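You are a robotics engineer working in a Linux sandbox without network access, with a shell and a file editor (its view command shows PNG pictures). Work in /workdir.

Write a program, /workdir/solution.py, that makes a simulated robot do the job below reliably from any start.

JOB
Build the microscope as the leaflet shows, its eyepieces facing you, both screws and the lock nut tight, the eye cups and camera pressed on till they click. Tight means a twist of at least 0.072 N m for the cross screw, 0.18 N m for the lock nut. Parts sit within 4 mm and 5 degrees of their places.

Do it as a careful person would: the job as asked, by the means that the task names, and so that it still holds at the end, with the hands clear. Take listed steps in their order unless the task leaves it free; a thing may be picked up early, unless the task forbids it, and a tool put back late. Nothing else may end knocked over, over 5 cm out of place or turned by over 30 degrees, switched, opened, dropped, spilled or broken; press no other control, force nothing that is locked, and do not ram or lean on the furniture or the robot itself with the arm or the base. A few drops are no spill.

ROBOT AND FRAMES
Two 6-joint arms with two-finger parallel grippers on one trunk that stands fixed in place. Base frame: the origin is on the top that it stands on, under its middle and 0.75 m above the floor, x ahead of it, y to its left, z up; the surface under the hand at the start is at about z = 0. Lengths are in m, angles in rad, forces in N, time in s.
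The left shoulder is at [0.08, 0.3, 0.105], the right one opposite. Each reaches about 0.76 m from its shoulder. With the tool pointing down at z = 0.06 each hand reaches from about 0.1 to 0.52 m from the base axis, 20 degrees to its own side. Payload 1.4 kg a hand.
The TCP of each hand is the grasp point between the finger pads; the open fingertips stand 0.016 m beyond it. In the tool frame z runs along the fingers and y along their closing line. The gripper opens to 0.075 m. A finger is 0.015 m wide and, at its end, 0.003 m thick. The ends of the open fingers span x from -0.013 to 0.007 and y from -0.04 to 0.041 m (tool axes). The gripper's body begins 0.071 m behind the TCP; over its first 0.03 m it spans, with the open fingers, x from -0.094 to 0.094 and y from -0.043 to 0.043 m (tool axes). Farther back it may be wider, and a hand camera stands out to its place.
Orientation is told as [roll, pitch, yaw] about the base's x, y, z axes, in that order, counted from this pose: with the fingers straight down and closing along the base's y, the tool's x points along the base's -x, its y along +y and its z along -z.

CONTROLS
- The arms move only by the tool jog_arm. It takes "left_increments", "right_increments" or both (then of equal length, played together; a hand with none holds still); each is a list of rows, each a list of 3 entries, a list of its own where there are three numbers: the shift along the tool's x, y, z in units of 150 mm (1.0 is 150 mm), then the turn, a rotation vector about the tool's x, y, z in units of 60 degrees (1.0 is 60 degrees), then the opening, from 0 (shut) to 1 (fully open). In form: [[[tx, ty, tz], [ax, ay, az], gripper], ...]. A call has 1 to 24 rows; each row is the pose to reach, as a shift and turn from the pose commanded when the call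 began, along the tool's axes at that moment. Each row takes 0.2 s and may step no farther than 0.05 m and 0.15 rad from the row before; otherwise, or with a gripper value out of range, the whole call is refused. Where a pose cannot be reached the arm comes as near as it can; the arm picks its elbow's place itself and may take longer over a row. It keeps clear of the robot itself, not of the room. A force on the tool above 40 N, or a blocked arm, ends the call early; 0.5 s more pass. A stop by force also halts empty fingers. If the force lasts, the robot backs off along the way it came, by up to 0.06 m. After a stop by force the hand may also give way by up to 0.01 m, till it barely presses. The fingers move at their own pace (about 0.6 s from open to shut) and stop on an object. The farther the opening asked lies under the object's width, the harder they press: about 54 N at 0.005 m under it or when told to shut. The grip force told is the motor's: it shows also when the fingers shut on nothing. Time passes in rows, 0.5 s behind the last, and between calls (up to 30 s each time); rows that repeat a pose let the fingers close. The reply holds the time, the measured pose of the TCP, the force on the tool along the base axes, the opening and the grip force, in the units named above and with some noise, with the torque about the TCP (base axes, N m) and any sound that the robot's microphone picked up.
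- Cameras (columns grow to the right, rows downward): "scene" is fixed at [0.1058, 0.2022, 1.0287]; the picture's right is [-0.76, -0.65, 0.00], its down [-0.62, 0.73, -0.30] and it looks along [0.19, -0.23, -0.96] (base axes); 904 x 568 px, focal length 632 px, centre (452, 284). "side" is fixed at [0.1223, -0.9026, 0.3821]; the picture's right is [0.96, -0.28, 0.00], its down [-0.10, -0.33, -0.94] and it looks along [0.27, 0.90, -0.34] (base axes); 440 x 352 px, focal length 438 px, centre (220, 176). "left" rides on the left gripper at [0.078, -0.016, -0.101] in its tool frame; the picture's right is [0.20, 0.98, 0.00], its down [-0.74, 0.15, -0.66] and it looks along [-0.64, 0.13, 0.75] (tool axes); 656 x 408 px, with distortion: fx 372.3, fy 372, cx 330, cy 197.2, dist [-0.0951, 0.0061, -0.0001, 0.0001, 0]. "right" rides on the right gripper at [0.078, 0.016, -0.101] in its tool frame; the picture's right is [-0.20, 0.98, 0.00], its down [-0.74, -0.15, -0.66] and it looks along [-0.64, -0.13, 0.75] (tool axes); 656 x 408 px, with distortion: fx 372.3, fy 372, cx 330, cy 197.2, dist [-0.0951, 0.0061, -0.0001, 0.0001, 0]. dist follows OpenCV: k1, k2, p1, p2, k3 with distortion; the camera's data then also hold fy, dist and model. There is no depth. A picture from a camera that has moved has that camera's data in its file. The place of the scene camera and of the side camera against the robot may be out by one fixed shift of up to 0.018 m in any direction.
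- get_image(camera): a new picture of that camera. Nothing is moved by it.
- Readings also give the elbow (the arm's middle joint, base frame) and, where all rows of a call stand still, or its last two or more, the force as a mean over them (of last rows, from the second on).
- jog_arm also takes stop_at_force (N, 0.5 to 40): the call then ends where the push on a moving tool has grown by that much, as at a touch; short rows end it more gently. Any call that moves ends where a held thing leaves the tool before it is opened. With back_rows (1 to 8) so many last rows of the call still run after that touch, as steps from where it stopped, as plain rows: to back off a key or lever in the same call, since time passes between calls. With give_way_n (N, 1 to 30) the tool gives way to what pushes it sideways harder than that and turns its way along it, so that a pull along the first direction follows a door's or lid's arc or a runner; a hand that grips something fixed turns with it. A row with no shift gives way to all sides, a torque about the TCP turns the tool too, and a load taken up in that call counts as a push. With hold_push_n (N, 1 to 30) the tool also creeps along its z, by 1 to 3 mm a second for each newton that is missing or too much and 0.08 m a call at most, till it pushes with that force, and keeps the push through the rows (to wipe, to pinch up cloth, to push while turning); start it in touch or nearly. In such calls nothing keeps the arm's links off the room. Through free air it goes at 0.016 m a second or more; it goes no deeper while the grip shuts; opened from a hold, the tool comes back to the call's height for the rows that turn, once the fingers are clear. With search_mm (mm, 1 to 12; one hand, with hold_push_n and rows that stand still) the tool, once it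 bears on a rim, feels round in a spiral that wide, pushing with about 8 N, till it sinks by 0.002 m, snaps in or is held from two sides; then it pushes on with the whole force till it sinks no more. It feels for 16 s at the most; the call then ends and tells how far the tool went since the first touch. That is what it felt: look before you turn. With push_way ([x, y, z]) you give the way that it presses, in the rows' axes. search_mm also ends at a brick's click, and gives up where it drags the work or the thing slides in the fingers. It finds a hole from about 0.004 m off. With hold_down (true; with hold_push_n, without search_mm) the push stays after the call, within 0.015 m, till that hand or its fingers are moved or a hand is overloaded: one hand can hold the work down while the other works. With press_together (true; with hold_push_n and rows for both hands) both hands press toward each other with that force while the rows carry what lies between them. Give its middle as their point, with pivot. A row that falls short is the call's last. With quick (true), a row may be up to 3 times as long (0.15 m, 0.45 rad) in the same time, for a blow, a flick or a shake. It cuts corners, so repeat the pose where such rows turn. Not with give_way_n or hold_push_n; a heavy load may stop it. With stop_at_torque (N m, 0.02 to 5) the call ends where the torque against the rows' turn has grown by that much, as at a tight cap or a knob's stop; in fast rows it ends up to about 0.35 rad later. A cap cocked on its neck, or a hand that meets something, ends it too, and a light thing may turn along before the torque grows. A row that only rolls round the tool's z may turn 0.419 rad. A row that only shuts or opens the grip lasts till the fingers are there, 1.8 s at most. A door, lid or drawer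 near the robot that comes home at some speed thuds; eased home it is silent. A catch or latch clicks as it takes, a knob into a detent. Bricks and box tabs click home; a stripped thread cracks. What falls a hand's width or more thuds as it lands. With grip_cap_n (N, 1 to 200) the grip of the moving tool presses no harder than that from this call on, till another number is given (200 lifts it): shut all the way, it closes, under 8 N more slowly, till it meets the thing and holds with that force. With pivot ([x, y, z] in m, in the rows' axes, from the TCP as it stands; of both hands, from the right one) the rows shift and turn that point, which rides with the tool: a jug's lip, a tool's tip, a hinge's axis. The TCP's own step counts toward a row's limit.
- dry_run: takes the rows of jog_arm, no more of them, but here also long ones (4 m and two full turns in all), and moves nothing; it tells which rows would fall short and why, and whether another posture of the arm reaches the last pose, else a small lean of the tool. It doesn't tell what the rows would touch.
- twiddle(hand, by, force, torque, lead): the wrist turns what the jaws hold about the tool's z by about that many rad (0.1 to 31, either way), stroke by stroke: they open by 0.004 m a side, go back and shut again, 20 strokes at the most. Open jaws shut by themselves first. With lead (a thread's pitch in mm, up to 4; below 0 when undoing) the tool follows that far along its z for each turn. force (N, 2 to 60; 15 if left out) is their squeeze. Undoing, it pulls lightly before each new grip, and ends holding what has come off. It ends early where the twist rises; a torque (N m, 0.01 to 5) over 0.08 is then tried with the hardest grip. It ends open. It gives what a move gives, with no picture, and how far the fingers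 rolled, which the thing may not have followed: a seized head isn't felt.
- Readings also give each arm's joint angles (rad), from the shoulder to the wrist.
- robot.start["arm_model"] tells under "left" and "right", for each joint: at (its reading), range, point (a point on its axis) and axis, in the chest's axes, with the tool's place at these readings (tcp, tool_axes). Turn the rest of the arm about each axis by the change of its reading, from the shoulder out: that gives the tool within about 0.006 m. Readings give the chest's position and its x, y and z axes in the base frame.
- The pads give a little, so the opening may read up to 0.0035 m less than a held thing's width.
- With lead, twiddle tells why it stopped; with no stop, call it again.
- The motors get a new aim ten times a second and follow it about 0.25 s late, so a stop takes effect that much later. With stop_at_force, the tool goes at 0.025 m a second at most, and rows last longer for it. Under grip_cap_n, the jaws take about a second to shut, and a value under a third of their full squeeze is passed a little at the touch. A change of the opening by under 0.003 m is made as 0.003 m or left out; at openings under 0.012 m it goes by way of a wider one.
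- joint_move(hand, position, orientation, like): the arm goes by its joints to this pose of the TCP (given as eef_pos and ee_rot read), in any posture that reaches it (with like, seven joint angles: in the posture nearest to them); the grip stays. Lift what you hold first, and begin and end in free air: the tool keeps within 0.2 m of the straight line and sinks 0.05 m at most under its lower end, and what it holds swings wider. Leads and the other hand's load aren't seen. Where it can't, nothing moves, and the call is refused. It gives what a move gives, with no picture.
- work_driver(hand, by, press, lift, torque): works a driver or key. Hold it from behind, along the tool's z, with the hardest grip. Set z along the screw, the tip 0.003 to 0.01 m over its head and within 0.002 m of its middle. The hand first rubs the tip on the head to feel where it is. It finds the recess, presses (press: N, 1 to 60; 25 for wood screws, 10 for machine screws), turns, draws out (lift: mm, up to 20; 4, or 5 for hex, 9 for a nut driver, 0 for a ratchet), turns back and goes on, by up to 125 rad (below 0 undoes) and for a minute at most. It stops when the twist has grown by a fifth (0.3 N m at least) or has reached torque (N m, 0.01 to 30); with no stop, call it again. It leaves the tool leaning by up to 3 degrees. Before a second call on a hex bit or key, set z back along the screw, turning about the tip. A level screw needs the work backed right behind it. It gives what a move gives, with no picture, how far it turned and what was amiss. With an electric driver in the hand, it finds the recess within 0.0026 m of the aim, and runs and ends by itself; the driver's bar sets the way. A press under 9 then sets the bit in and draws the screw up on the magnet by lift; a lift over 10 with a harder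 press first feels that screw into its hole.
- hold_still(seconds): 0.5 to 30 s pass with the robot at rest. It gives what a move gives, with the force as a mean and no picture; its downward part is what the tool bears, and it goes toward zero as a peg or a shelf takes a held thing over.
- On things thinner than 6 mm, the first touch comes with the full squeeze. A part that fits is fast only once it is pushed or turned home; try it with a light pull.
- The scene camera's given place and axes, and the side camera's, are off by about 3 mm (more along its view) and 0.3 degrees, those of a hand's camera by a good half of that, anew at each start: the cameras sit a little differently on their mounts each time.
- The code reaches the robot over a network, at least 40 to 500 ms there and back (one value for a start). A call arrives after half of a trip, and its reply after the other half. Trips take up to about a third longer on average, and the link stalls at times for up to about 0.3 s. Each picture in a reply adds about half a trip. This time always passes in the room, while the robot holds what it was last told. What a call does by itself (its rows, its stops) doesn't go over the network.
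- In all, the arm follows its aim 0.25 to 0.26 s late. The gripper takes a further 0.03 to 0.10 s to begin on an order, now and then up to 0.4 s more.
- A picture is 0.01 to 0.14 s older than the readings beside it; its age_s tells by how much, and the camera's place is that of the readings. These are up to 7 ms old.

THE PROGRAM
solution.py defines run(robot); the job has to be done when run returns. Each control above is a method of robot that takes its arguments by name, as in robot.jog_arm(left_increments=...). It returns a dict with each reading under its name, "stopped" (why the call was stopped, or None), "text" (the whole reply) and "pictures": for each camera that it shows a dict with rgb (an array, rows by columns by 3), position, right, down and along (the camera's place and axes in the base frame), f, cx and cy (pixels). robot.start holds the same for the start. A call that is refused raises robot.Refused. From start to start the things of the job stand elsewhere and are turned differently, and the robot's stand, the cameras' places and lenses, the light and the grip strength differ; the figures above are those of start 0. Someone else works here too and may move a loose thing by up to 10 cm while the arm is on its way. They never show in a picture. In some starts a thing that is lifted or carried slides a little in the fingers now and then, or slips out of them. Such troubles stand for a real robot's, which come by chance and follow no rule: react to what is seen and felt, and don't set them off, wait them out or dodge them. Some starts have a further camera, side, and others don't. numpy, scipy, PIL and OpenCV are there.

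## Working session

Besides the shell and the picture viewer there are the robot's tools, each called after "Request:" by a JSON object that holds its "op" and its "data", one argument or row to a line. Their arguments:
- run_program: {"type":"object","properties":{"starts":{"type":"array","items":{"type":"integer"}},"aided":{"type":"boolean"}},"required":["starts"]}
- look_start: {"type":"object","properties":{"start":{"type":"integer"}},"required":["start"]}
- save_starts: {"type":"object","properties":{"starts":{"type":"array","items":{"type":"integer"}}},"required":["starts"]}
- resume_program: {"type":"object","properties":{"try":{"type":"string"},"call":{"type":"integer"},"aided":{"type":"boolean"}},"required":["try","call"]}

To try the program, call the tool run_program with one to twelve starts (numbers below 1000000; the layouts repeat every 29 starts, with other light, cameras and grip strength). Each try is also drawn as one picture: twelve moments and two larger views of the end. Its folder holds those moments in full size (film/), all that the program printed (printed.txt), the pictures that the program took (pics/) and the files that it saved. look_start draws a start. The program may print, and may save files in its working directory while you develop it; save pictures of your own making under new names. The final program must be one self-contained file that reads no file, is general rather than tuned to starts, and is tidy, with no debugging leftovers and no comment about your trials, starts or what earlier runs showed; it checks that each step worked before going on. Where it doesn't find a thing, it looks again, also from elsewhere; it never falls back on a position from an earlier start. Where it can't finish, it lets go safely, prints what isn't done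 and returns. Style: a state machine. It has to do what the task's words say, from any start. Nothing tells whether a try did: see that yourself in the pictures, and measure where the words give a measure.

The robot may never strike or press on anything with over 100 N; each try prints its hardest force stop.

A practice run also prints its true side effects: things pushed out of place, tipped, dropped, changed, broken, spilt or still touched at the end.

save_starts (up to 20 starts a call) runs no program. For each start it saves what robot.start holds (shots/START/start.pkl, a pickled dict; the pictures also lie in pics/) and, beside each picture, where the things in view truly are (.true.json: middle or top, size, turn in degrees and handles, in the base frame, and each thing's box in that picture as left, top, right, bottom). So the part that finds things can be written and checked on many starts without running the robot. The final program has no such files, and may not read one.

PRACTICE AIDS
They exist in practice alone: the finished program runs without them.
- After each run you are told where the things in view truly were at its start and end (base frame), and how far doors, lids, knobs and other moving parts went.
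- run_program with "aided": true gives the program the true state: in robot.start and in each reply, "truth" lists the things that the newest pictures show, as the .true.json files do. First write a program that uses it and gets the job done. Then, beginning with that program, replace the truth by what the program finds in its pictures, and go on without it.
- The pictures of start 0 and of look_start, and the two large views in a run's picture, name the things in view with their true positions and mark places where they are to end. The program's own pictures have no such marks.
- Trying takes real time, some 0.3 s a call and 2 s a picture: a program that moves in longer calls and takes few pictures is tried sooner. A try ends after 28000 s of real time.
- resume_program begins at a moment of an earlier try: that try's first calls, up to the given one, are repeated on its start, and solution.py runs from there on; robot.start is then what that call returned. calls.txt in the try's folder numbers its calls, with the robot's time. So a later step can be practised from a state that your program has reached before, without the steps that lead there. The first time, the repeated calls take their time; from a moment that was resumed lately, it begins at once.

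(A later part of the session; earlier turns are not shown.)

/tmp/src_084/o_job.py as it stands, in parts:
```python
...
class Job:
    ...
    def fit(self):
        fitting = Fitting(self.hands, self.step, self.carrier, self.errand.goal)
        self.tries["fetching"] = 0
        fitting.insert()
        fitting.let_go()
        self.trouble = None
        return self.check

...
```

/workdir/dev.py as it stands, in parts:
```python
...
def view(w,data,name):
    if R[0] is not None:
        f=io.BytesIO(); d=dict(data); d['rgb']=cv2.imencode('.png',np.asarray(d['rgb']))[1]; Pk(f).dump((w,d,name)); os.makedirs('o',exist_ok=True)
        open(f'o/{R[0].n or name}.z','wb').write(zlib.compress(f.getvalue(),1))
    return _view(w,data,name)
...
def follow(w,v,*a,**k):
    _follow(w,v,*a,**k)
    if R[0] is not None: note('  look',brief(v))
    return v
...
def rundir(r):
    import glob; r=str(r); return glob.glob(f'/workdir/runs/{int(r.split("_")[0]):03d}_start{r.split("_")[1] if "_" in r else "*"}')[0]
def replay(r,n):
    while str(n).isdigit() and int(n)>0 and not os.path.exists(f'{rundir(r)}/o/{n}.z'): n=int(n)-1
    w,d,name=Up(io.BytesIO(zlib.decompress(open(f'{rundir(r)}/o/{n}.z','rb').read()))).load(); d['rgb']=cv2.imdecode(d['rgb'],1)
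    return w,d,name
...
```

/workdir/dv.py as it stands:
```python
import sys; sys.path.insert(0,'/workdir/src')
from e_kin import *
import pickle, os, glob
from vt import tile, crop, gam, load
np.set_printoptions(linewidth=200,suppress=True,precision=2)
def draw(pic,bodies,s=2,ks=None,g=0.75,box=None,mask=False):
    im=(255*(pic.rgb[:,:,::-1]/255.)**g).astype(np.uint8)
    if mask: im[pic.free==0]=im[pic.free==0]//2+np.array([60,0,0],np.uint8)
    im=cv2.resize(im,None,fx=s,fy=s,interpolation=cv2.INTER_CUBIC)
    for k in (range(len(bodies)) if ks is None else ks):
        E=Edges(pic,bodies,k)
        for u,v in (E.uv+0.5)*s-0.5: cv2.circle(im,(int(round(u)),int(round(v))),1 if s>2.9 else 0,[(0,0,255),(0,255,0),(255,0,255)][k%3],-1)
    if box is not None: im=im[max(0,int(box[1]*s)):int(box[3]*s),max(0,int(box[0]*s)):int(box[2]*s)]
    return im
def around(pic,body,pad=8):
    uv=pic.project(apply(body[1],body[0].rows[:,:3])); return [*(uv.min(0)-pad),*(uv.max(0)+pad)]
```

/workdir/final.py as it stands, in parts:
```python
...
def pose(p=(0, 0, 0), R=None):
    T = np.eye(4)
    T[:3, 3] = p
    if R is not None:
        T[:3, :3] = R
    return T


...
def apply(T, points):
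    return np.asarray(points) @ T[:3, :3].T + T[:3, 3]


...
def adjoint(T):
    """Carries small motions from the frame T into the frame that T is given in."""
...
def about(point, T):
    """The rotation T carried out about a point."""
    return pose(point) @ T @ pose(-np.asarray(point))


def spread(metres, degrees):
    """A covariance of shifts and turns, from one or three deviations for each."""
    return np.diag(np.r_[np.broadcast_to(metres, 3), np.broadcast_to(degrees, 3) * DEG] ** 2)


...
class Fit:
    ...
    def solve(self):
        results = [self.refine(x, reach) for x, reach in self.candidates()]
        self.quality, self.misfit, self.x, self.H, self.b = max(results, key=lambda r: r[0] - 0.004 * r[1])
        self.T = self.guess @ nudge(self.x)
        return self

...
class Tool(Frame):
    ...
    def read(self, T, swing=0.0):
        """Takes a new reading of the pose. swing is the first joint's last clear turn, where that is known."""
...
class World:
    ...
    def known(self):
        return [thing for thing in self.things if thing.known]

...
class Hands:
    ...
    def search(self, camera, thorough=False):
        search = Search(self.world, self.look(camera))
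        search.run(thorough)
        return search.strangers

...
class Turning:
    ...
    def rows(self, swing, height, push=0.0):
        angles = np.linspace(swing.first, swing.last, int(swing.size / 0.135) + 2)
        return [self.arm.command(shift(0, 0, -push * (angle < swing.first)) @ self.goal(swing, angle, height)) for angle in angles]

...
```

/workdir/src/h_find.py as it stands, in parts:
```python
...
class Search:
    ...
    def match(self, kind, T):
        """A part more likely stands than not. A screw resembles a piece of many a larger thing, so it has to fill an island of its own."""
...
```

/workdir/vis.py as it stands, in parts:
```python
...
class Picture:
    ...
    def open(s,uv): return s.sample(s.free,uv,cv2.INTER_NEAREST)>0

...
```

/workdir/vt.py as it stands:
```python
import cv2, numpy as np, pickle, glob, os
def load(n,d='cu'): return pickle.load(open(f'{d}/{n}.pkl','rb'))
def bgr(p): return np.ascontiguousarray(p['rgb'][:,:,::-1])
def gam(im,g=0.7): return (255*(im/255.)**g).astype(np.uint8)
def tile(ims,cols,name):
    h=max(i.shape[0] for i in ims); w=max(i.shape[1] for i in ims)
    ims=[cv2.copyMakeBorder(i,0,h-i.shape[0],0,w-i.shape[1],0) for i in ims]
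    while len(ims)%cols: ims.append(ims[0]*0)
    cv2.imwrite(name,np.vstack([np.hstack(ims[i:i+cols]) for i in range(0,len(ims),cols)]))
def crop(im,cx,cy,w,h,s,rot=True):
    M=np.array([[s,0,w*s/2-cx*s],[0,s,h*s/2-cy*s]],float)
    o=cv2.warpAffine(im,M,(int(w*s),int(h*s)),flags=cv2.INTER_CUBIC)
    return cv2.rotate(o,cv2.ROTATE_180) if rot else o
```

```bash
cd /workdir; grep -vE "^[0-9]+ +look|checkpoint" runs/085_start100/log.txt | awk '$1>=195 && $1<=480' | cut -c1-170 | head -90
```

```text
196 seen [0.2 0.2 -4.1|-0.3 -0.1 0.1] [3.9 -0.3 -0.3] 2.5
200 result 0.9474 138 [-0.2 -0.2 -0.7|-0.3 0.0 0.1] [0.3 0.3 0.5|0.1 0.1 0.2]
204 result 0.6884 275.9 [-0.3 -0.2 -0.1|-0.3 0.0 0.1] [0.2 0.2 0.2|0.1 0.1 0.1]
204 swing 60 60
204 errand left screw screw False r c0.5 l72 w9 h-2 z17 r c0.5 l72 w9 h-0 z17 [0.414 -0.355]
208   nudged camera 0.5873 0.741 [-0.5 1.0 0.0|-0.0 0.0 1.0]
208    review screw 1.59 1.654
216 grip screw 0.0077 [0.5 0.1 1.1|-0.5 -0.0 -0.0]
219 load screw [-0.4 -0.0 -1.0|0.0 0.0 -0.0]
221 put screw [0.7 1.4 0.9|0.1 0.1 -0.2]
225 swing 60 60
225 errand left screw screw True r c0.9 l39 w9 h0 z25 r c2.6 l39 w9 h-47^ z25 b1.3 [0.424 -0.171]
228   nudged screw 0.5911 0.7522 [0.1 1.2 0.7|2.0 -0.0 -0.2]
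228    review screw 1.755 1.805
236 grip screw 0.0077 [-0.2 -0.4 0.0|0.0 0.2 0.4]
240 load screw 0 [0.2 0.0 0.0|0.0 -0.2 -0.0]
261    held up [-0.163 -0.432 -1.08]
262 hover [0.0 -2.0 18.6|0.1 0.1 -0.4] [0.6 0.4 0.6|0.5 0.5 0.5] [3.2 2.4 -0.1]
263 probe [3.5 -2.3 -0.7|0.1 -1.5 -0.3] [-2.6 1.2 6.7]
264 seen [1.9 -1.4 0.5|0.2 -1.9 0.1] [-2.6 1.2 6.7] 12.25
265 wiggled
266 seen [4.7 -0.8 0.7|-0.0 -2.6 -0.1] [1.7 2 2.2] 12.25
267    ! the right tool went since the first touch: [-0.0016, -0.001, -0.001]
268 seen [6.1 -1.9 0.6|2.1 -7.1 -0.7] [0.5 -3.4 7] 12.25
274    held up [3.23 -0.0537 2.08]
276   nudged base 0.5999 0.8409 [1.3 -0.1 -0.1|-0.0 -0.0 -0.2]
278    held up [2.51 0.826 2.17]
282    held up [2.45 0.221 2.07]
283 hover [-3.1 -2.2 15.2|-0.8 1.7 1.0] [1.0 0.9 1.0|1.5 1.5 1.5] [3 3.1 6]
284 probe [-0.7 -2.8 -1.3|-0.9 0.5 0.8] [-3.3 -0.3 12.5]
285 seen [-2.2 -1.9 0.3|-0.8 0.3 1.2] [-3.3 -0.3 12.5] 12.25
286 wiggled
287 seen [0.5 -2.1 -0.2|-0.9 -0.4 1.1] [1.6 1.3 8.9] 12.25
288    ! the right tool went since the first touch: [-0.0026, 0.0008, -0.0046] / stopped in row 2 (right hand): it sank and bears again, or is held from two sides; the co
289 seen [-1.6 -3.9 -4.8|-1.7 -1.0 0.8] [0.5 -1.1 -0.4] 12.25
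300 hover [1.0 -0.1 17.4|0.1 0.0 -0.1] [1.3 1.2 1.3|2.0 2.0 2.0] [-1.4 -1.4 0.2]
301 probe [1.1 -0.3 -5.9|0.1 0.0 -0.2] [-0.6 0.2 1.9]
302 seen [0.7 -0.2 -5.5|0.0 0.1 -0.1] [-0.6 0.2 1.9] 12.25
304 seen [0.9 -0.8 -6.5|-0.2 -0.3 -0.1] [-2.2 -3 2.9] 10
308 result 0.6114 10.21 [-0.6 0.2 5.0|-0.0 -0.2 0.0] [0.8 0.8 1.5|2.0 2.0 0.1]
319    held up [0.76 -0.797 1.31]
324    held up [0.459 -1.15 2.44]
327   stroke 5 0 [-1.9 1.6 -0.7] [-0.06 0 0.04] [-0.6 -2.0 2.7|0.2 0.1 0.4]
328   missed False [1.08 -0.964 1.51] None
337    held up [-0.459 1.56 -1.83]
340   stroke 5 0 [-8.3 6.3 -1] [-0.06 0.01 -0.01] [0.2 -1.0 1.8|0.3 0.2 0.4]
341   missed False [-2.39 -0.796 1.08] None
347    held up [-0.0989 -0.857 3.33]
354   stroke 5 0 [-9.5 7.6 -1.6] [-0.05 0 0.01] [-0.1 0.6 5.6|-0.0 0.2 0.0]
355   missed False [-2.38 -0.733 0.973] None
364    held up [-0.304 0.785 -1.03]
367   stroke 5 0 [-7.2 6.7 -0.2] [-0.03 -0.08 0.05] [-0.3 -0.4 3.6|-0.1 0.5 0.3]
368   missed False [-2.03 -1.14 1.58] None
376    held up [-0.507 1.21 -1.18]
379   stroke 5 0 [-8.5 6.2 -1] [-0.03 -0.07 0.06] [0.8 -0.2 1.6|-0.0 0.1 0.3]
380   missed False [0.35 -1.48 1.38] None
387    review eyepiece 1.064 1.114
387    patch [49 218] 14.64 0.76 screw -0.36
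387    patch [533 59] 7.522 0.6268 screw -1.00
387    patch [622 280] 1.671 0.5906 screw -1.00
387    patch [352 254] 1.748 0.6608 screw -1.00
387    patch [45 223] 10.92 0.7609 screw -0.37
390    review eyepiece 1.511 1.561
392    review camera 1.618 1.668
392    review eyepiece 1.603 1.653
392    patch [29 146] 14.56 0.7409 screw -1.00
392    patch [637 160] 10.36 0.6281 screw -1.00
392    patch [7 134] 5.243 0.7414 screw -1.00
392    patch [368 305] 3.676 0.7353 screw -1.00
392    patch [424 309] 3.243 0.7252 screw -1.00
392    patch [371 315] 3.305 0.739 screw -1.00
392    patch [15 137] 3.052 0.7403 screw -1.00
392    patch [623 106] 2.291 0.6124 screw -1.00
392    patch [352 205] 2.609 0.6973 screw -1.00
392    patch [442 81] 2.295 0.6366 screw -1.00
392    patch [44 107] 2.387 0.7199 screw -1.00
392    patch [370 293] 2.307 0.7295 screw -1.00
392    patch [375 323] 1.962 0.7417 screw -1.00
394    patch [355 100] 8.499 0.6637 screw -0.18
394    patch [428 204] 6.761 0.6864 screw -1.00
394    patch [375 137] 5.08 0.6728 screw -1.00
394    patch [397 319] 4.559 0.7395 screw -1.00
394    patch [256 59] 2.754 0.6679 screw -1.00
394    patch [26 307] 3.485 0.8452 screw -1.00
394    patch [630 280] 2.123 0.6714 screw -1.00
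394    patch [265 70] 1.896 0.6705 screw -1.00
394    patch [222 16] 1.614 0.6587 screw -1.00
394    patch [236 34] 1.623 0.6626 screw -1.00
394    patch [452 103] 19.14 0.6462 screw -0.30
396    review wooden block 1.025 1.075
```

```bash
cd /workdir; grep -vE "^[0-9]+ +(look|patch)" runs/085_start101/log.txt | awk '$1>=52' | cut -c1-170 | head -50
```

```text
55 hover [-2.9 0.2 5.8|-0.0 4.0 0.1] [0.2 0.2 0.2|0.3 0.3 0.5] [-2 -0.6 -0.7]
57 dipped [0.7 0.4 2.1|-0.0 5.8 -0.0] [0.5 4.1 4.4]
60 == checkpoint stage disc next=check t=124 cpu=24
61 result 0.7403 150 [2.2 0.7 3.2|0.6 -1.0 0.0] [0.3 0.2 0.4|0.7 0.7 0.1]
63 result 0.4622 93.74 [2.2 0.7 3.1|0.4 -1.0 -0.0] [0.2 0.2 0.2|0.4 0.4 0.1]
65   nudged long spacer 0.3694 0.9279 [-2.8 -0.8 -0.0|0.0 -0.0 -2.4]
65 result 0.8225 136.4 [1.4 1.2 2.3|1.9 -2.2 0.0] [0.3 0.3 0.4|0.5 0.5 0.2]
65 TROUBLE the stage disc is not home
65 == checkpoint stage disc next=recover t=134 cpu=25
65 == checkpoint stage disc next=plan t=134 cpu=25
65 == checkpoint stage disc next=fetch t=134 cpu=25
65 errand stage disc stage disc True r c0.8 l0 w60 h-46 z18 r c1.1 l0 w60 h77 z18 b0.4 [0.291 -0.0777]
65 == checkpoint stage disc next=take t=134 cpu=25
68   nudged stage disc 0.3846 0.834 [3.4 -0.4 -0.5|-0.3 -0.7 0.0]
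76 grip stage disc 0.0686 [-2.2 -0.2 1.3|-0.4 -0.9 -3.1]
79 TROUBLE the stage disc is not in its place
79 == checkpoint stage disc next=recover t=153 cpu=26
81    review camera 0.9461 0.9961
81    leaflet 0.4 0 [0.464 -0.181] -8
83    review ring lamp 1.524 1.574
83    leaflet 0.5099 0.901 [0.549 -0.0796] 3.771
86    review ring lamp 0.9767 1.027
86    leaflet 0.5171 1.124 [0.489 0.285] 0.6762
88    leaflet 0.3883 0 [0.476 0.119] -8
90    leaflet 0.4 0 [0.487 0.204] 0
92    leaflet 0.4 0 [0.463 -0.096] 0
96    review ring lamp 1.708 1.758
96    leaflet 0.4 0 [0.487 -0.264] 0
99    review wooden block 1.299 1.349
99    review camera 1.659 1.709
99    leaflet 0 0 [0.464 -0.649] -8
104    leaflet 0 0 [0.464 -0.649] -8
109    leaflet 0.09756 0 [0.463 -0.252] 0
111    leaflet 0.4 0 [0.487 0.132] 0
114    review wooden block 1.365 1.415
114    leaflet 0.3922 0 [0.464 -0.647] 8
117   nudged screw 0.2954 0.5752 [0.2 -2.0 1.4|-3.0 -0.0 0.3]
117    review screw -0.2891 -0.2391
117    leaflet 0.5009 1.18 [0.483 0.682] -2.202
119    leaflet 0.2 0 [0.464 0.193] 8
124    leaflet 0 0 [0.464 -0.649] -8
129    leaflet 0.7647 0.9903 [0.478 0.3] 0.734
133    leaflet 0.4295 0 [0.536 -0.0707] 8
135    review wooden block 1.451 1.501
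135    leaflet 0.4 0 [0.464 -0.325] -8
139   nudged short spacer 0.5764 0.7532 [-0.3 0.2 0.0|0.0 -0.0 -2.7]
139    review column 1.439 1.489
139    leaflet 0.885 0.7762 [0.546 -0.0933] 0.6428
141    leaflet 0.4357 0 [0.571 -0.084] 0
143    leaflet 0.5787 -1 [0.548 -0.0853] -8
```

```bash
cd /workdir; grep -E "look|!" runs/085_start100/log.txt | awk '$1>=238 && $1<=310' | cut -c1-150; grep -c "held up" runs/08[235]*/log.txt | tr '\n' ' ' | sed 's/runs\///g; s/\/log.txt//g; s/_start/_/g'; python3 ov.py 85_100 240 262 266 283 300 304 -s 0.66
```

```text
240   look base:94/0.79 disc:140/0.56 colum:114/0.78 clip:105/0.78 clip:62/0.93 screw:32/0.58
242   look base:94/0.80 disc:144/0.53 clip:113/0.77 colum:112/0.79 clip:70/0.91 screw:34/0.66
251   look base:94/0.81 disc:145/0.56 clip:115/0.73 colum:113/0.79 clip:58/0.94 screw:34/0.58
256   look base:92/0.82 disc:146/0.53 clip:116/0.76 colum:111/0.79 clip:61/0.94 screw:34/0.63
264   look base:92/0.84 disc:145/0.58 colum:122/0.74 clip:118/0.73 clip:55/0.95 screw:34/0.66
266   look base:93/0.81 disc:145/0.61 colum:126/0.71 clip:117/0.76 clip:55/0.96 screw:34/0.62
267    ! the right tool went since the first touch: [-0.0016, -0.001, -0.001]
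268   look base:86/0.80 colum:140/0.54 disc:137/0.63 clip:119/0.75 clip:57/0.97 screw:33/0.61
270   look base:89/0.86 disc:137/0.69 colum:137/0.62 clip:119/0.75 clip:49/0.98 screw:34/0.64
272   look base:93/0.81 disc:145/0.62 colum:121/0.81 clip:116/0.77 clip:45/0.97 screw:35/0.65
276   look base:93/0.84 disc:146/0.57 colum:118/0.85 clip:116/0.77 clip:55/0.92 screw:35/0.65
280   look base:93/0.78 disc:147/0.51 clip:117/0.80 colum:117/0.86 clip:55/0.94 screw:35/0.61
285   look base:98/0.83 disc:145/0.56 clip:117/0.78 colum:111/0.81 clip:53/0.95 screw:35/0.62
287   look base:96/0.80 disc:147/0.65 clip:117/0.72 colum:112/0.80 clip:49/0.97 screw:35/0.66
288    ! the right tool went since the first touch: [-0.0026, 0.0008, -0.0046] / stopped in row 2 (right hand): it sank and bears again, or is held fr
289   look base:98/0.80 disc:146/0.67 clip:119/0.78 colum:115/0.79 clip:50/0.98 screw:36/0.61
291   look base:96/0.76 disc:141/0.56 colum:118/0.80 clip:111/0.79 clip:64/0.93 screw:34/0.69
293   look base:96/0.78 disc:144/0.59 clip:114/0.80 colum:111/0.79 clip:75/0.83 screw:34/0.61
300   look base:94/0.79 disc:144/0.53 colum:120/0.81 clip:116/0.79 clip:59/0.92 screw:34/0.62
302   look base:92/0.84 disc:134/0.61 colum:116/0.81 clip:113/0.77 clip:71/0.89 screw:36/0.67
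304   look base:95/0.83 disc:133/0.64 colum:116/0.84 clip:113/0.74 clip:68/0.88 screw:36/0.62
308   look base:148/0.88 disc:125/0.63 clip:100/0.77 colum:85/0.82 clip:55/0.97 screw:31/0.58 tube:17/0.65 screw:10/0.61
082_1015:25 082_1017:18 082_1020:16 082_1021:43 082_1023:29 082_1024:36 082_1026:16 082_1028:40 082_1029:42 082_1032:8 082_1033:14 082_1035:19 083_1016:17 083_1018:21 083_1019:38 083_1022:38 083_1024:31 083_1025:34 083_1032:41 083_1039:4 083_1040:45 083_1041:32 083_1042:45 083_1043:16 085_100:17 085_101:1 085_109:22 240 base:94/0.79 disc:140/0.56 colum:114/0.78 clip:105/0.78 clip:62/0.93 screw:32/0.58
262 base:92/0.82 disc:146/0.53 clip:116/0.76 colum:111/0.79 clip:61/0.94 screw:34/0.63
266 base:93/0.81 disc:145/0.61 colum:126/0.71 clip:117/0.76 clip:55/0.96 screw:34/0.62
283 base:93/0.78 disc:147/0.51 clip:117/0.80 colum:117/0.86 clip:55/0.94 screw:35/0.61
300 base:94/0.79 disc:144/0.53 colum:120/0.81 clip:116/0.79 clip:59/0.92 screw:34/0.62
304 base:95/0.83 disc:133/0.64 colum:116/0.84 clip:113/0.74 clip:68/0.88 screw:36/0.62
```

View /workdir/v/a.png

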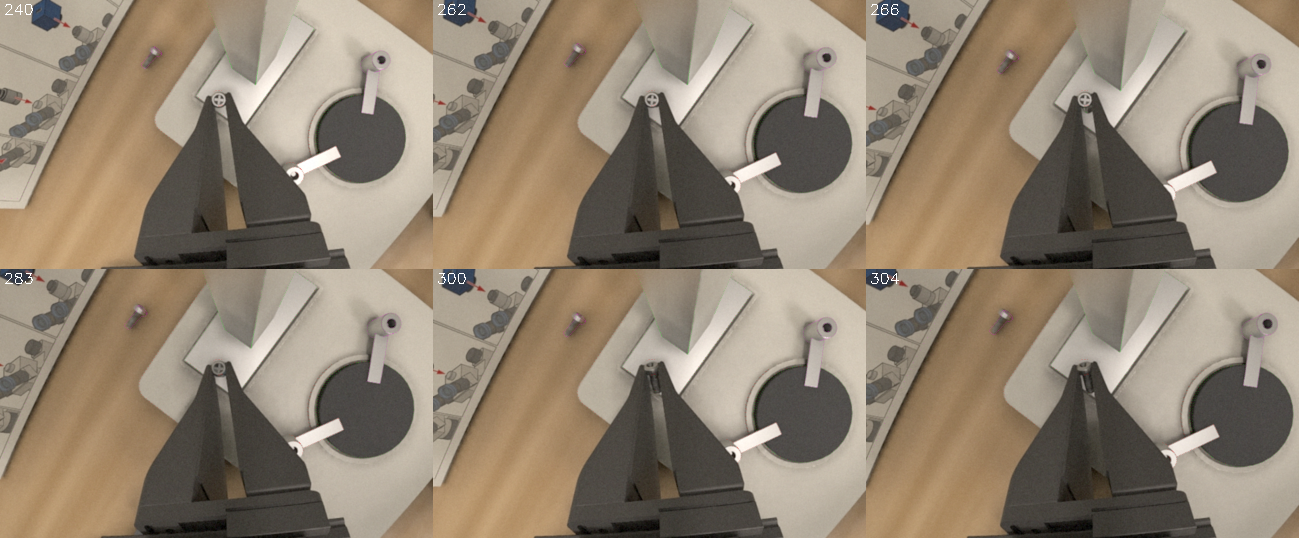

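```bash
cd /workdir; n=$(grep -n "errand focus arm" runs/085_start109/log.txt | head -1 | cut -d: -f1); tail -n +$n runs/085_start109/log.txt | grep -vE "^[0-9]+ +(look|patch)|checkpoint" | cut -c1-150 | head -50; cat > t106.py <<'EOF'
# per step: number of probes per fitting, by grip
import glob,re,sys,collections
step=sys.argv[1]; rows=[]
for f in sorted(glob.glob('runs/07[89]*/log.txt')+glob.glob('runs/08*/log.txt')):
    cur=None
    for l in open(f):
        m=re.match(r'\d+ errand (.*?) True (.*)',l)
        if ' errand ' in l:
            cur=None
            if m and re.search(step,m.group(1)):
                g=m.group(2).split(); cur=dict(run=f.split('/')[1].replace('_start','_'),n=l.split()[0],grip=' '.join(g[6:13]),probes=0,tr='',hov=[]); rows.append(cur)
        elif cur:
            if ' probe ' in l: cur['probes']+=1
            if ' hover ' in l: v=[float(x) for x in re.findall(r'-?[\d.]+',l.split('hover')[1])[:2]]; cur['hov'].append(round((v[0]**2+v[1]**2)**.5,1))
            if 'TROUBLE' in l and not cur['tr']: cur['tr']=l.split('TROUBLE')[1].strip()[-26:]
print(len(rows),'fittings; probes',sorted(collections.Counter(r['probes'] for r in rows).items()))
for lo,hi in ((0,.5),(.5,.8),(.8,1.2),(1.2,9)):
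    rr=[r for r in rows if r['hov'] and lo<=r['hov'][0]<hi]; print('first hover',lo,hi,len(rr),'at once',sum(r['probes']==1 for r in rr))
for r in rows:
    if r['probes']>1 or r['tr'] or '-a' in sys.argv: print(r['run'],r['n'],r['grip'],r['probes'],r['hov'],r['tr'])
EOF
python3 t106.py "focus arm focus arm"; python3 t106.py "screw screw"
```

```text
820 errand focus arm focus arm True l c0.9 l45 w66 h-90^ z31 l c1.7 l45 w66 h11^ z31 b0.8 [0.446 -0.0666]
825   nudged focus arm 0.09416 0.6158 [4.5 -4.8 0.6|0.0 0.1 -0.9]
831 grip focus arm 0.0658 [0.2 0.4 0.2|-0.3 0.1 0.1]
836 load focus arm 0.5788 [0.3 0.1 -0.4|0.2 -0.2 -0.2]
841    held up [-0.359 0.286 -2.61]
843 hover [-0.3 0.2 53.6|-0.3 0.1 0.0] [0.3 0.3 0.3|0.2 0.2 0.2] [-1.3 2.5 -4.5]
844 probe [-0.3 0.5 -7.8|-0.4 0.3 0.1] [1.4 -4.4 -1.5]
845 seen [-0.1 0.2 -8.4|-0.3 0.4 -0.1] [1.4 -4.4 -1.5] 44.75
847 slid [-0.6 0.2 8.4|-0.4 0.6 -0.0] [1 -5.7 -0.3]
849 slid [-0.1 0.5 0.4|-0.2 0.4 -0.2] [-0.1 -9 1.9]
853 result 0.6818 520.9 [-0.8 0.5 0.7|0.4 1.5 0.1] [0.4 0.3 0.4|0.2 0.3 0.3]
43 fittings; probes [(1, 40), (2, 3)]
first hover 0 0.5 38 at once 35
first hover 0.5 0.8 0 at once 0
first hover 0.8 1.2 3 at once 3
first hover 1.2 9 2 at once 2
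078_58 1171 l c1.5 l33 w66 h1^ z31 b0.5 2 [0.4, 0.2] 
078_83 1098 r c2.7 l39 w66 h-5 z29 b1.3 1 [0.8] us arm is not in its place
080_62 966 r c2.2 l27 w66 h-2 z30 b1.2 2 [0.3, 0.4] 
083_1032 1265 r c2.2 l27 w66 h1 z30 b1.2 2 [0.1, 0.4] 
110 fittings; probes [(0, 17), (1, 83), (2, 4), (3, 2), (4, 2), (7, 2)]
first hover 0 0.5 82 at once 75
first hover 0.5 0.8 1 at once 1
first hover 0.8 1.2 7 at once 6
first hover 1.2 9 3 at once 1
078_60 477 r c2.4 l45 w9 h88^ z23 b1.6 2 [0.1, 0.2] 
078_72 265 l c2.8 l45 w9 h-103^ z23 b1.4 7 [0.4, 1.1, 0.3, 1.5, 13.7, 4.0, 5.0]  left screw does not go in
078_81 209 r c3.4 l51 w9 h87 z23 b1.4 1 [0.3] e base is not in its place
078_83 268 r c2.8 l39 w9 h-50^ z25 b1.5 0 [] the screw has moved
078_83 272 l c2.6 l39 w9 h-110^ z25 b1.6 0 []  screw is not in its place
078_83 392 l c2.8 l45 w9 h-110^ z23 b1.6 0 []  screw is not in its place
080_65 180 r c2.7 l39 w9 h-31^ z25 b1.3 3 [0.3, 0.4, 1.2] 
080_73 392 r c3.6 l57 w9 h45 z22 b1.2 0 []  screw is not in its place
080_74 405 r c2.6 l39 w9 h83^ z25 b1.6 2 [0.1, 3.6] 
080_80 432 r c2.0 l45 w9 h100^ z23 b1.2 0 []  screw is not in its place
082_1020 487 r c2.4 l39 w9 h51^ z25 b1.6 0 [] does not come to the screw
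082_1023 190 l c2.5 l45 w9 h-119^ z23 b1.3 0 []  screw is not in its place
082_1023 236 r c2.9 l39 w9 h-44^ z25 b1.6 1 [0.2] t screw does not get tight
082_1024 436 r c3.0 l45 w9 h72 z24 b1.3 2 [1.0, 5.0] t screw does not get tight
082_1028 216 r c2.9 l39 w9 h-48^ z25 b1.6 4 [1.6, 0.2, 0.8, 1.0] 
083_1019 207 l c2.5 l45 w9 h-107^ z23 b1.4 0 [] the screw has moved
083_1022 210 r c2.9 l39 w9 h-31^ z25 b1.6 0 [] the screw has moved
083_1032 650 r c3.3 l51 w9 h45 z23 b1.3 0 [] does not come to the screw
083_1039 455 r c3.6 l51 w9 h-60 z23 b1.4 0 []  screw is not in its place
083_1039 463 r c3.6 l51 w9 h-60 z23 b1.4 0 []  screw is not in its place
083_1042 584 r c2.4 l39 w9 h-62^ z25 b1.5 4 [0.4, 1.7, 0.4, 0.8] e the left screw should be
083_1042 1136 r c2.3 l45 w9 h58^ z23 b1.3 0 []  screw is not in its place
083_1042 1274 r c2.3 l45 w9 h58^ z23 b1.3 0 []  screw is not in its place
083_1042 1404 r c2.3 l39 w9 h58^ z25 b1.5 0 []  screw is not in its place
083_1042 1596 r c2.3 l45 w9 h58^ z23 b1.3 0 []  screw is not in its place
083_1042 2027 r c2.3 l45 w9 h58^ z23 b1.3 0 []  screw is not in its place
083_1043 154 r c2.5 l45 w9 h-92^ z23 b1.4 7 [0.2, 0.4, 0.9, 4.4, 1.2, 0.8, 0.2]  left screw does not go in
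085_100 225 r c2.6 l39 w9 h-47^ z25 b1.3 3 [2.0, 3.8, 1.0] e the left screw should be
085_109 406 r c2.3 l39 w9 h99^ z25 b1.6 2 [0.3, 0.7] 
```

```bash
cd /workdir; sed -n 1,216p src/d_picture.py | grep -n "class Fit" ; sed -n '/^class Edges/,$p' src/d_picture.py; sed -n '/^class Picture/,/^class Edges/p' src/d_picture.py
```

```text
145:class Fit:
class Edges:
    """The samples of one body's edges that a picture should show."""

    def __init__(self, picture, bodies, k):
        shape, T = bodies[k]
        P, tangent, owner, weight = shape.outline(inv(T)[:3, 3])
        seen = apply(T, P)
        uv = picture.project(seen)
        along = (picture.project(seen + 1e-4 * tangent @ T[:3, :3].T) - uv) / 1e-4
        weight = weight * np.minimum(np.linalg.norm(along, axis=1) * shape.step / 3, 1.0)
        j = np.flatnonzero((weight > 0) & (seen[:, 2] > 0.02) & picture.shows(uv))
        normal = unit(along[j])[:, ::-1] * [1, -1]
        depth, what = cast(bodies, picture.rays(np.vstack([uv[j] - normal, uv[j] + normal])))
        depth, what, z = np.minimum(depth, 9).reshape(2, -1), what.reshape(2, -1, 4), seen[j, 2]
        slack = 3 * MM + 5 * z / picture.f[0]
        own = (what[..., 0] == k) & (what[..., 1] == owner[j]) & (np.abs(depth - z) < slack)
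        alike = (what[0][:, [0, 2, 3]] == what[1][:, [0, 2, 3]]).all(1) & (np.abs(depth[0] - depth[1]) < slack)
        keep = own.any(0) & (depth.min(0) > z - slack) & ~alike
        self.index = j[keep]
        self.P, self.uv, self.normal = P[self.index], uv[self.index], normal[keep]
        colour = what[:, keep, 3]
        look = ALBEDO[colour] * np.where(what[:, keep, 2:3] > 0, WALL_SHADE, 1.0)
        self.signed = (np.linalg.norm(look[1] - look[0], axis=1) > 45) & (colour != STEEL).all(0)
        self.step = unit(look[1] - look[0])
        self.tint = ((colour[0] == WOOD) & (colour[1] == STEEL)) * 1.0 - ((colour[1] == WOOD) & (colour[0] == STEEL))
        self.coarse = np.clip(shape.blur * picture.f[0] / z[keep], 1.0, 3.0)
        self.plain = np.where(colour[0] != colour[1], 1.0, np.where(self.signed, 0.5, 0.25))
        self.weight = weight[self.index] * np.where(self.signed | (colour[0] != colour[1]), 1.0, 0.4)

    def follow(self, picture, T):
        self.uv = picture.project(apply(T, self.P))

    def strength(self, slope, rows=slice(None)):
        """How well the slopes (samples, places, planes) across the samples suit the edges expected.

        Steel on wood is told by its tint, which shadows leave alone."""
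        size, tint = np.sqrt((slope[..., :3] ** 2).sum(-1)), self.tint[rows, None]
        agree = (slope[..., :3] * self.step[rows, None]).sum(-1) / (size + 1e-6)
        size = size * np.where(self.signed[rows, None], np.clip(0.6 + 0.8 * agree, 0.15, 1.0), 1.0)
        return np.maximum(size, 1.5 * tint * slope[..., 3])

    def match(self, picture, reach):
        """Offsets in pixels, along the normals, to the likeliest edges, and the trust in each."""
        half = int(4 * reach.max() + 4)
        u = np.arange(-half, half + 1) * 0.5
        line = self.uv[:, None] + u[None, :, None] * self.normal[:, None]
        aside = self.normal[:, None, ::-1] * [1, -1]
        profile = sum(picture.sample(picture.planes, line + k * aside) for k in (-1, 0, 1)) / 3
        slope = self.strength(profile[:, 2:] - profile[:, :-2])
        peak = (slope[:, 1:-1] >= slope[:, :-2]) & (slope[:, 1:-1] > slope[:, 2:]) & picture.shows(line[:, 2:-2])
        contrast = slope[:, 1:-1] / (profile[:, 2:-2, :3].mean(-1) + 40)
        k = np.argmax(peak * contrast / (contrast + 0.12) * np.exp(-0.5 * (u[2:-2] / reach[:, None]) ** 2), 1)
        i = np.arange(len(k))
        a, b, c = slope[i, k], slope[i, k + 1], slope[i, k + 2]
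        offset = u[k + 2] + 0.5 * np.clip((a - c) / (2 * (a - 2 * b + c) - 1e-9), -1, 1)
        return offset, peak[i, k] * contrast[i, k] ** 2 / (contrast[i, k] ** 2 + 0.06 ** 2)

    def scores(self, picture, shifts, scale, most=160):
        """How well the samples lie on edges under each of these shifts in the picture."""
        total = np.cumsum(self.weight)
        rows = np.unique(np.searchsorted(total, (np.arange(most) + 0.5) / most * total[-1]))
        at, n = self.uv[rows, None] + shifts, self.normal[rows, None]
        gx, gy = (picture.sample(g, at) for g in picture.gradients(scale))
        across = self.strength(gx * n[..., :1] + gy * n[..., 1:], rows)
        across = np.maximum(across - np.linalg.norm((gx * n[..., 1:] - gy * n[..., :1])[..., :3], axis=-1), 0)
        return (across / (across + 0.08)).mean(0)

    def jacobian(self, picture, T):
        """How the samples move along their normals as the body shifts and turns in its own axes."""
        seen = apply(T, self.P)
        g = np.stack([((picture.project(seen + d) - self.uv) * self.normal).sum(1) for d in np.eye(3) * 1e-5], 1)
        g = g @ T[:3, :3] / 1e-5
        return np.hstack([g, np.cross(self.P, g)])


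class Fit:
    """A body's pose in a camera, fitted to a picture's edges under a prior covariance."""

    def __init__(self, picture, bodies, prior):
        self.picture, self.bodies, self.prior = picture, bodies, prior
        self.shape, self.guess = bodies[0]
        self.quality, self.misfit, self.x = 0.0, 0.0, np.zeros(6)
        self.edges = Edges(picture, bodies, 0)
        self.amount = self.edges.weight.sum()

    def solve(self):
        results = [self.refine(x, reach) for x, reach in self.candidates()]
        self.quality, self.misfit, self.x, self.H, self.b = max(results, key=lambda r: r[0] - 0.004 * r[1])
        self.T = self.guess @ nudge(self.x)
        return self

    def candidates(self):
        """Searches the prior for starting points: by shifts in the picture and by its widest other mode."""
        edges, picture, prior = self.edges, self.picture, self.prior
        J = edges.jacobian(picture, self.guess)
        bend = (J.T * edges.weight) @ J / self.amount
        if np.trace(bend @ prior) < 1.0:
            return [(self.x, 2.0)]
        middle = edges.P.mean(0)
        moved = np.array([apply(self.guess @ nudge(d), middle) for d in np.eye(7, 6) * 1e-5])
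        A = (picture.project(moved[:6]) - picture.project(moved[6])).T / 1e-5
        S = A @ prior @ A.T + 0.25 * np.eye(2)
        K = prior @ A.T @ np.linalg.inv(S)
        root = np.linalg.cholesky(prior - K @ A @ prior + 1e-12 * np.eye(6))
        size, modes = np.linalg.eigh(root.T @ bend @ root)
        width = np.minimum(3.5 * np.sqrt(np.diag(S)), 70)
        scale = 1 if width.max() < 14 else 2 if width.max() < 36 else 3
        shifts = np.stack(np.meshgrid(*(np.arange(-(w // scale), w // scale + 1) * scale for w in width)), -1)
        shifts = shifts.reshape(-1, 2)
        cost = (shifts @ np.linalg.inv(S) * shifts).sum(1)
        shifts, cost = shifts[cost < 14], cost[cost < 14]
        count = min(int(3 * math.sqrt(size[-1]) / (1.2 * scale)), 5)
        found = []
        for amount in np.arange(-count, count + 1) * 3 / (count + 0.5):
            x = root @ modes[:, -1] * amount
            edges.follow(picture, self.guess @ nudge(x))
            score = edges.scores(picture, shifts, scale) - 0.003 * (cost + amount ** 2)
            found.append((score.max(), x + K @ shifts[score.argmax()]))
        found.sort(key=lambda f: -f[0])
        return [(x, 1.5 + scale + min(math.sqrt(size[-2]), 3)) for _, x in found[:2]]

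    def refine(self, x, reach):
        picture, firmness = self.picture, np.linalg.inv(self.prior + 1e-12 * np.eye(6))
        for i, r in enumerate(np.geomspace(reach, 1.1, 3 if reach <= 2 else 5)):
            T = self.guess @ nudge(x)
            edges = self.edges if reach <= 2 else Edges(picture, [(self.shape, T)] + self.bodies[1:], 0) if i % 3 == 0 else edges
            if edges.weight.sum() < 0.3 * self.amount:
                return 0.0, 0.0, x, np.zeros((6, 6)), np.zeros(6)
            edges.follow(picture, T)
            r = r * edges.coarse
            offset, trust = edges.match(picture, r)
            J, step = edges.jacobian(picture, T), np.zeros(6)
            for _ in range(3):
                weight = trust * edges.weight * 2.5 / r ** 2 / (1 + (2 * (offset - J @ step) / r) ** 2) ** 2
                H, b = (J.T * weight) @ J, (J.T * weight) @ (offset + J @ x)
                step = np.linalg.solve(H + firmness, b) - x
            x = x + step
        hits, counts = trust * (np.abs(offset - J @ step) < r), edges.weight * edges.plain
        return hits @ counts / counts.sum(), x @ firmness @ x, x, H, b

    def information(self):
        """The fit as a measurement, no finer than the models and the lens are."""
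        centre = self.shape.centre
        error = 0.1 * MM + 0.12 * norm(apply(self.T, centre)) / self.picture.f[0]
        A = adjoint(pose(centre))
        damping = np.linalg.inv(np.eye(6) + self.H @ A @ spread(error, error / self.shape.radius / DEG) @ A.T)
        return damping @ self.H, damping @ self.b
class Picture:
    def __init__(self, data):
        self.rgb = np.asarray(data["rgb"])
        self.f = np.array([data["f"], data.get("fy", data["f"])], float)
        self.c = np.array([data["cx"], data["cy"]], float) - 0.5
        self.k = np.zeros(2) if data.get("dist") is None else np.array(data["dist"][:2], float)
        self.image = cv2.GaussianBlur(self.rgb.astype(np.float32), (0, 0), 0.7)
        self.planes = np.dstack([self.image, 130 * np.log((self.image[..., 2] + 10) / (self.image[..., 0] + 10))])
        self.free = np.zeros(self.rgb.shape[:2], np.uint8)
        self.free[2:-2, 2:-2] = 1
        self.slopes = {}

    def project(self, P):
        x = P[..., :2] / np.maximum(P[..., 2:], 1e-3)
        r = np.minimum((x * x).sum(-1, keepdims=True), 2.5)
        return x * (1 + self.k[0] * r + self.k[1] * r * r) * self.f + self.c

    def rays(self, uv):
        x = bent = (np.asarray(uv, float) - self.c) / self.f
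        for _ in range(5 if self.k.any() else 0):
            r = (x * x).sum(-1, keepdims=True)
            x = bent / (1 + self.k[0] * r + self.k[1] * r * r)
        return np.concatenate([x, np.ones_like(x[..., :1])], -1)

    def sample(self, image, uv, how=cv2.INTER_LINEAR):
        uv = np.asarray(uv, np.float32)
        if uv.ndim == 2:
            pieces = [self.sample(image, uv[None, k:k + 30000], how)[0] for k in range(0, len(uv), 30000)]
            return np.concatenate(pieces) if pieces else image[0, :0]
        return cv2.remap(image, uv[..., 0], uv[..., 1], how)

    def shows(self, uv):
        return self.sample(self.free, uv, cv2.INTER_NEAREST) > 0

    def cover(self, points, margin, mask):
        """Clears the hull of these points (camera frame) in a mask."""
        points = points[points[:, 2] > 0.01]
        if len(points) > 2:
            hull = cv2.convexHull(np.round(self.project(points)).clip(-9999, 9999).astype(np.int32))
            cv2.fillConvexPoly(mask, hull, 0)
            cv2.polylines(mask, [hull], True, 0, 2 * margin)

    def cover_balls(self, balls):
        balls = balls[(balls[:, 2] > 0.03) & (np.hypot(balls[:, 0], balls[:, 1]) < 1.5 * balls[:, 2])]
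        for uv, (_, _, z, radius) in zip(self.project(balls[:, :3]), balls):
            cv2.circle(self.free, (int(uv[0]), int(uv[1])), int((radius + 7 * MM) * self.f[0] / z + 1), 0, -1)

    def may_show(self, centre, radius):
        reach = (self.c + 40) / self.f * 1.12 * centre[2] + 1.5 * radius
        return centre[2] > 0 and bool((np.abs(centre[:2]) < reach).all())

    def gradients(self, scale):
        if scale not in self.slopes:
            image = cv2.GaussianBlur(self.planes, (0, 0), 0.6 * scale)
            gain = self.free[..., None] * (1 + scale / 3) / 8 / (image[..., :3].mean(-1, keepdims=True) + 40)
            self.slopes[scale] = [cv2.Sobel(image, -1, *d) * gain.astype(np.float32) for d in ((1, 0), (0, 1))]
        return self.slopes[scale]


class Edges:
```

```bash
cd /workdir; cat > t107.py <<'EOF'
from dev import *
import glob,re,sys
def test(r,n):
    w,d,name=replay(r,n)
    if name not in HANDS: return
    th=next((t for t in w.known() if t.kind is SCREW and t.parent is w.tools[name]),None)
    if th is None: return
    v=w.follow(w.view(d,name),th); local=th.local; spot=apply(local,(0,0,0.0167)); out=[]
    A=adjoint(inv(local)@pose(spot)); doubt=A@spread(np.array([.7,.2,.7])*MM,np.array([1,5,1]))@A.T
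    for a in range(-90,91,15):
        th.local=about(spot,ry(a*DEG))@local; f=w.fit(v,th,doubt)
        out.append((f.solve().quality if f.amount>5 else 0,f.amount,a))
    now=out[6]; best=max([o for o in out if abs(o[2])>=30 and o[1]>7] or [(0,0,0)])
    return '%d:%.2f/%.0f>%.2f/%.0f@%d'%(n,now[0],now[1],*best)
for r in sys.argv[1:]:
    L=open(rundir(r)+'/log.txt').read().split('\n'); on=False; res=[]
    for l in L:
        if ' errand ' in l or 'TROUBLE' in l or ' result ' in l:
            if res: print(r,' '.join(filter(None,res)),flush=True)
            res=[]; on='screw screw True' in l
        if on and re.match(r'\d+ (seen|hover) ',l): res.append(test(r,int(l.split()[0])))
EOF
mkdir -p v; touch v/a.png; (python3 t107.py 85_100 83_1042 83_1043 82_1024 82_1023 82_1028 85_109 > /tmp/a.txt 2>&1 &  sleep 3; python3 t107.py 83_1016 83_1018 83_1019 83_1022 83_1024 83_1025 83_1032 83_1040 83_1041 > /tmp/b.txt 2>&1; wait); cat /tmp/a.txt /tmp/b.txt | cut -c1-700
```

```text
85_100 262:0.00/4>0.52/7@30 264:0.97/5>0.77/8@30 266:0.00/5>0.77/8@30 268:0.00/4>0.57/16@90 283:0.00/4>0.29/7@45 285:0.00/4>0.29/7@45 287:0.00/4>0.56/15@90 289:0.00/4>0.22/12@90 300:0.00/4>0.52/14@90 302:0.00/4>0.60/11@60 304:0.00/4>0.59/11@60
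83_1042 613:0.00/3>0.54/13@90 615:0.00/4>0.56/13@90 617:0.00/3>0.26/9@60 619:0.00/3>0.32/12@90 636:0.00/3>0.28/9@60 638:0.00/3>0.26/9@60 640:0.00/3>0.45/9@60 642:0.00/3>0.41/11@75 668:0.00/3>0.53/9@60 670:0.00/3>0.48/11@75 672:0.00/3>0.49/9@60 674:0.00/3>0.88/10@60 691:0.00/3>0.73/9@60 693:0.00/3>0.71/9@60 695:0.00/3>0.72/9@60
83_1042 839:0.00/3>0.62/7@30 841:0.00/3>0.35/8@45 843:0.00/3>0.44/15@90
  nudged ring lamp 0.5098 0.6933 [-1.0 0.1 -0.0|0.0 0.0 -0.0]
83_1043 180:0.00/4>0.64/9@45 182:0.00/3>0.56/14@90 184:0.00/4>0.64/9@45 193:0.00/5>0.65/9@45 195:0.00/4>0.78/7@30 197:0.00/4>0.78/7@30 204:0.73/5>0.70/10@45 206:0.00/5>0.62/8@45 208:0.00/4>0.45/8@45 210:0.00/4>0.28/7@75 226:0.00/4>0.39/8@45 228:0.00/3>0.40/8@45 230:0.00/3>0.39/8@45 252:0.00/4>0.65/9@45 254:0.00/4>0.63/9@45 256:0.00/4>0.47/8@45 258:0.00/4>0.77/9@45 267:0.89/5>0.88/7@30 269:0.00/4>0.84/7@30 271:0.00/4>0.89/7@30 285:0.00/5>0.76/9@45 287:0.00/4>0.86/7@30 289:0.00/4>0.89/7@30
83_1043 332:0.00/4>0.40/12@90 334:0.00/4>0.40/13@90 336:0.00/4>0.46/13@90
83_1043 567:0.00/4>0.66/8@45 569:0.00/4>0.64/8@45 571:0.00/5>0.70/9@45
82_1024 308:0.00/3>0.30/11@75 310:0.00/3>0.44/13@90 312:0.00/4>0.50/12@75 314:0.00/4>0.51/12@75
82_1024 469:0.89/8>0.60/8@45 471:0.90/11>0.82/11@30 473:0.95/11>0.83/11@30 475:0.47/8>0.90/8@30 483:0.28/8>0.85/9@45 485:0.28/5>0.75/7@45 487:0.00/3>0.00/0@0
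82_1023 256:0.00/4>0.49/13@90 258:0.00/3>0.54/14@90 260:0.00/3>0.54/14@90
82_1023 542:0.97/14>0.95/14@30 544:0.00/4>0.68/7@-45 546:0.00/3>0.76/7@75
  nudged base 0.558 0.8034 [-1.1 -0.5 0.2|0.1 -0.0 -0.1]
82_1028 254:0.00/3>0.51/15@90 256:0.00/4>0.72/8@30 258:0.00/4>0.75/8@30 260:0.00/3>0.60/7@30 271:0.00/4>0.46/14@90 273:0.00/4>0.52/7@30 275:0.00/4>0.61/8@30 277:0.00/4>0.59/16@90 284:0.00/4>0.59/7@30 286:0.00/4>0.61/8@30 288:0.00/4>0.53/15@90 290:0.00/4>0.53/13@75 309:0.00/3>0.42/14@90 311:0.00/3>0.42/13@90 313:0.00/3>0.47/14@90
82_1028 593:0.87/10>0.72/10@30 595:0.00/3>0.76/8@60 597:0.00/3>0.00/0@0
85_109 261:0.00/4>0.47/14@90 263:0.00/4>0.47/14@90 265:0.00/4>0.47/14@90
85_109 430:0.00/3>0.51/13@90 432:0.00/3>0.52/13@90 434:0.00/4>0.76/7@30 436:0.00/3>0.53/8@45 457:0.00/3>0.43/12@90 459:0.00/3>0.57/12@90 461:0.00/3>0.49/12@90
83_1016 258:0.00/4>0.48/12@75 260:0.00/5>0.68/8@30 262:0.00/4>0.68/7@30 264:0.00/3>0.46/13@90 266:0.00/3>0.47/13@90
83_1016 448:0.00/3>0.47/11@75 450:0.00/3>0.50/13@90 452:0.00/3>0.50/13@90
83_1018 226:0.00/3>0.52/13@90 228:0.00/3>0.30/8@45 230:0.00/3>0.30/8@45
83_1018 451:0.00/3>0.45/13@90 453:0.00/3>0.42/13@90 455:0.00/3>0.43/13@90
83_1019 246:0.00/3>0.48/13@90 248:0.00/3>0.50/10@60 250:0.00/4>0.72/7@30 252:0.00/3>0.50/13@90 254:0.00/3>0.54/12@75
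  nudged eyepiece 0.2772 0.7102 [3.0 -1.7 -0.0|-0.0 -0.0 0.0]
83_1019 428:0.00/3>0.55/13@90 430:0.00/3>0.64/14@90 432:0.00/4>0.66/14@90
83_1022 265:0.00/4>0.61/14@90 267:0.00/4>0.54/15@90 269:0.00/4>0.62/11@60
83_1022 563:0.00/4>0.66/9@45 565:0.00/4>0.59/13@75 567:0.00/5>0.70/9@45
83_1024 274:0.00/3>0.51/12@90 276:0.00/4>0.62/8@45 278:0.00/4>0.62/8@45
83_1024 427:0.88/11>0.77/12@30 429:0.00/3>0.43/7@-30 431:0.00/2>0.33/7@-60
83_1025 384:0.00/3>0.41/14@90 386:0.00/3>0.35/14@90 388:0.00/3>0.39/14@90
  nudged eyepiece 0.4025 0.5889 [2.2 -0.8 -0.0|-0.0 -0.0 0.0]
83_1025 623:0.00/3>0.40/14@90 625:0.00/4>0.57/15@90 627:0.00/4>0.58/15@90
83_1032 488:0.00/3>0.48/12@75 490:0.00/3>0.55/13@90 492:0.00/3>0.53/13@90
83_1032 720:0.71/15>0.74/15@30 722:0.00/4>0.80/7@-45 724:0.00/4>0.73/8@90
83_1040 273:0.00/2>0.56/13@90 275:0.00/2>0.51/13@90 277:0.00/2>0.55/12@90
83_1040 525:0.83/5>0.69/7@-90 527:0.00/4>0.87/7@-90 529:0.00/4>0.83/7@-90
83_1041 273:0.00/3>0.42/11@75 275:0.00/3>0.48/13@90 277:0.00/3>0.50/13@90
  nudged camera tube 0.3919 0.6066 [2.8 0.8 -0.0|0.0 -0.0 0.0]
83_1041 524:0.00/3>0.40/10@75 526:0.00/3>0.44/11@75 528:0.00/3>0.63/11@75
```

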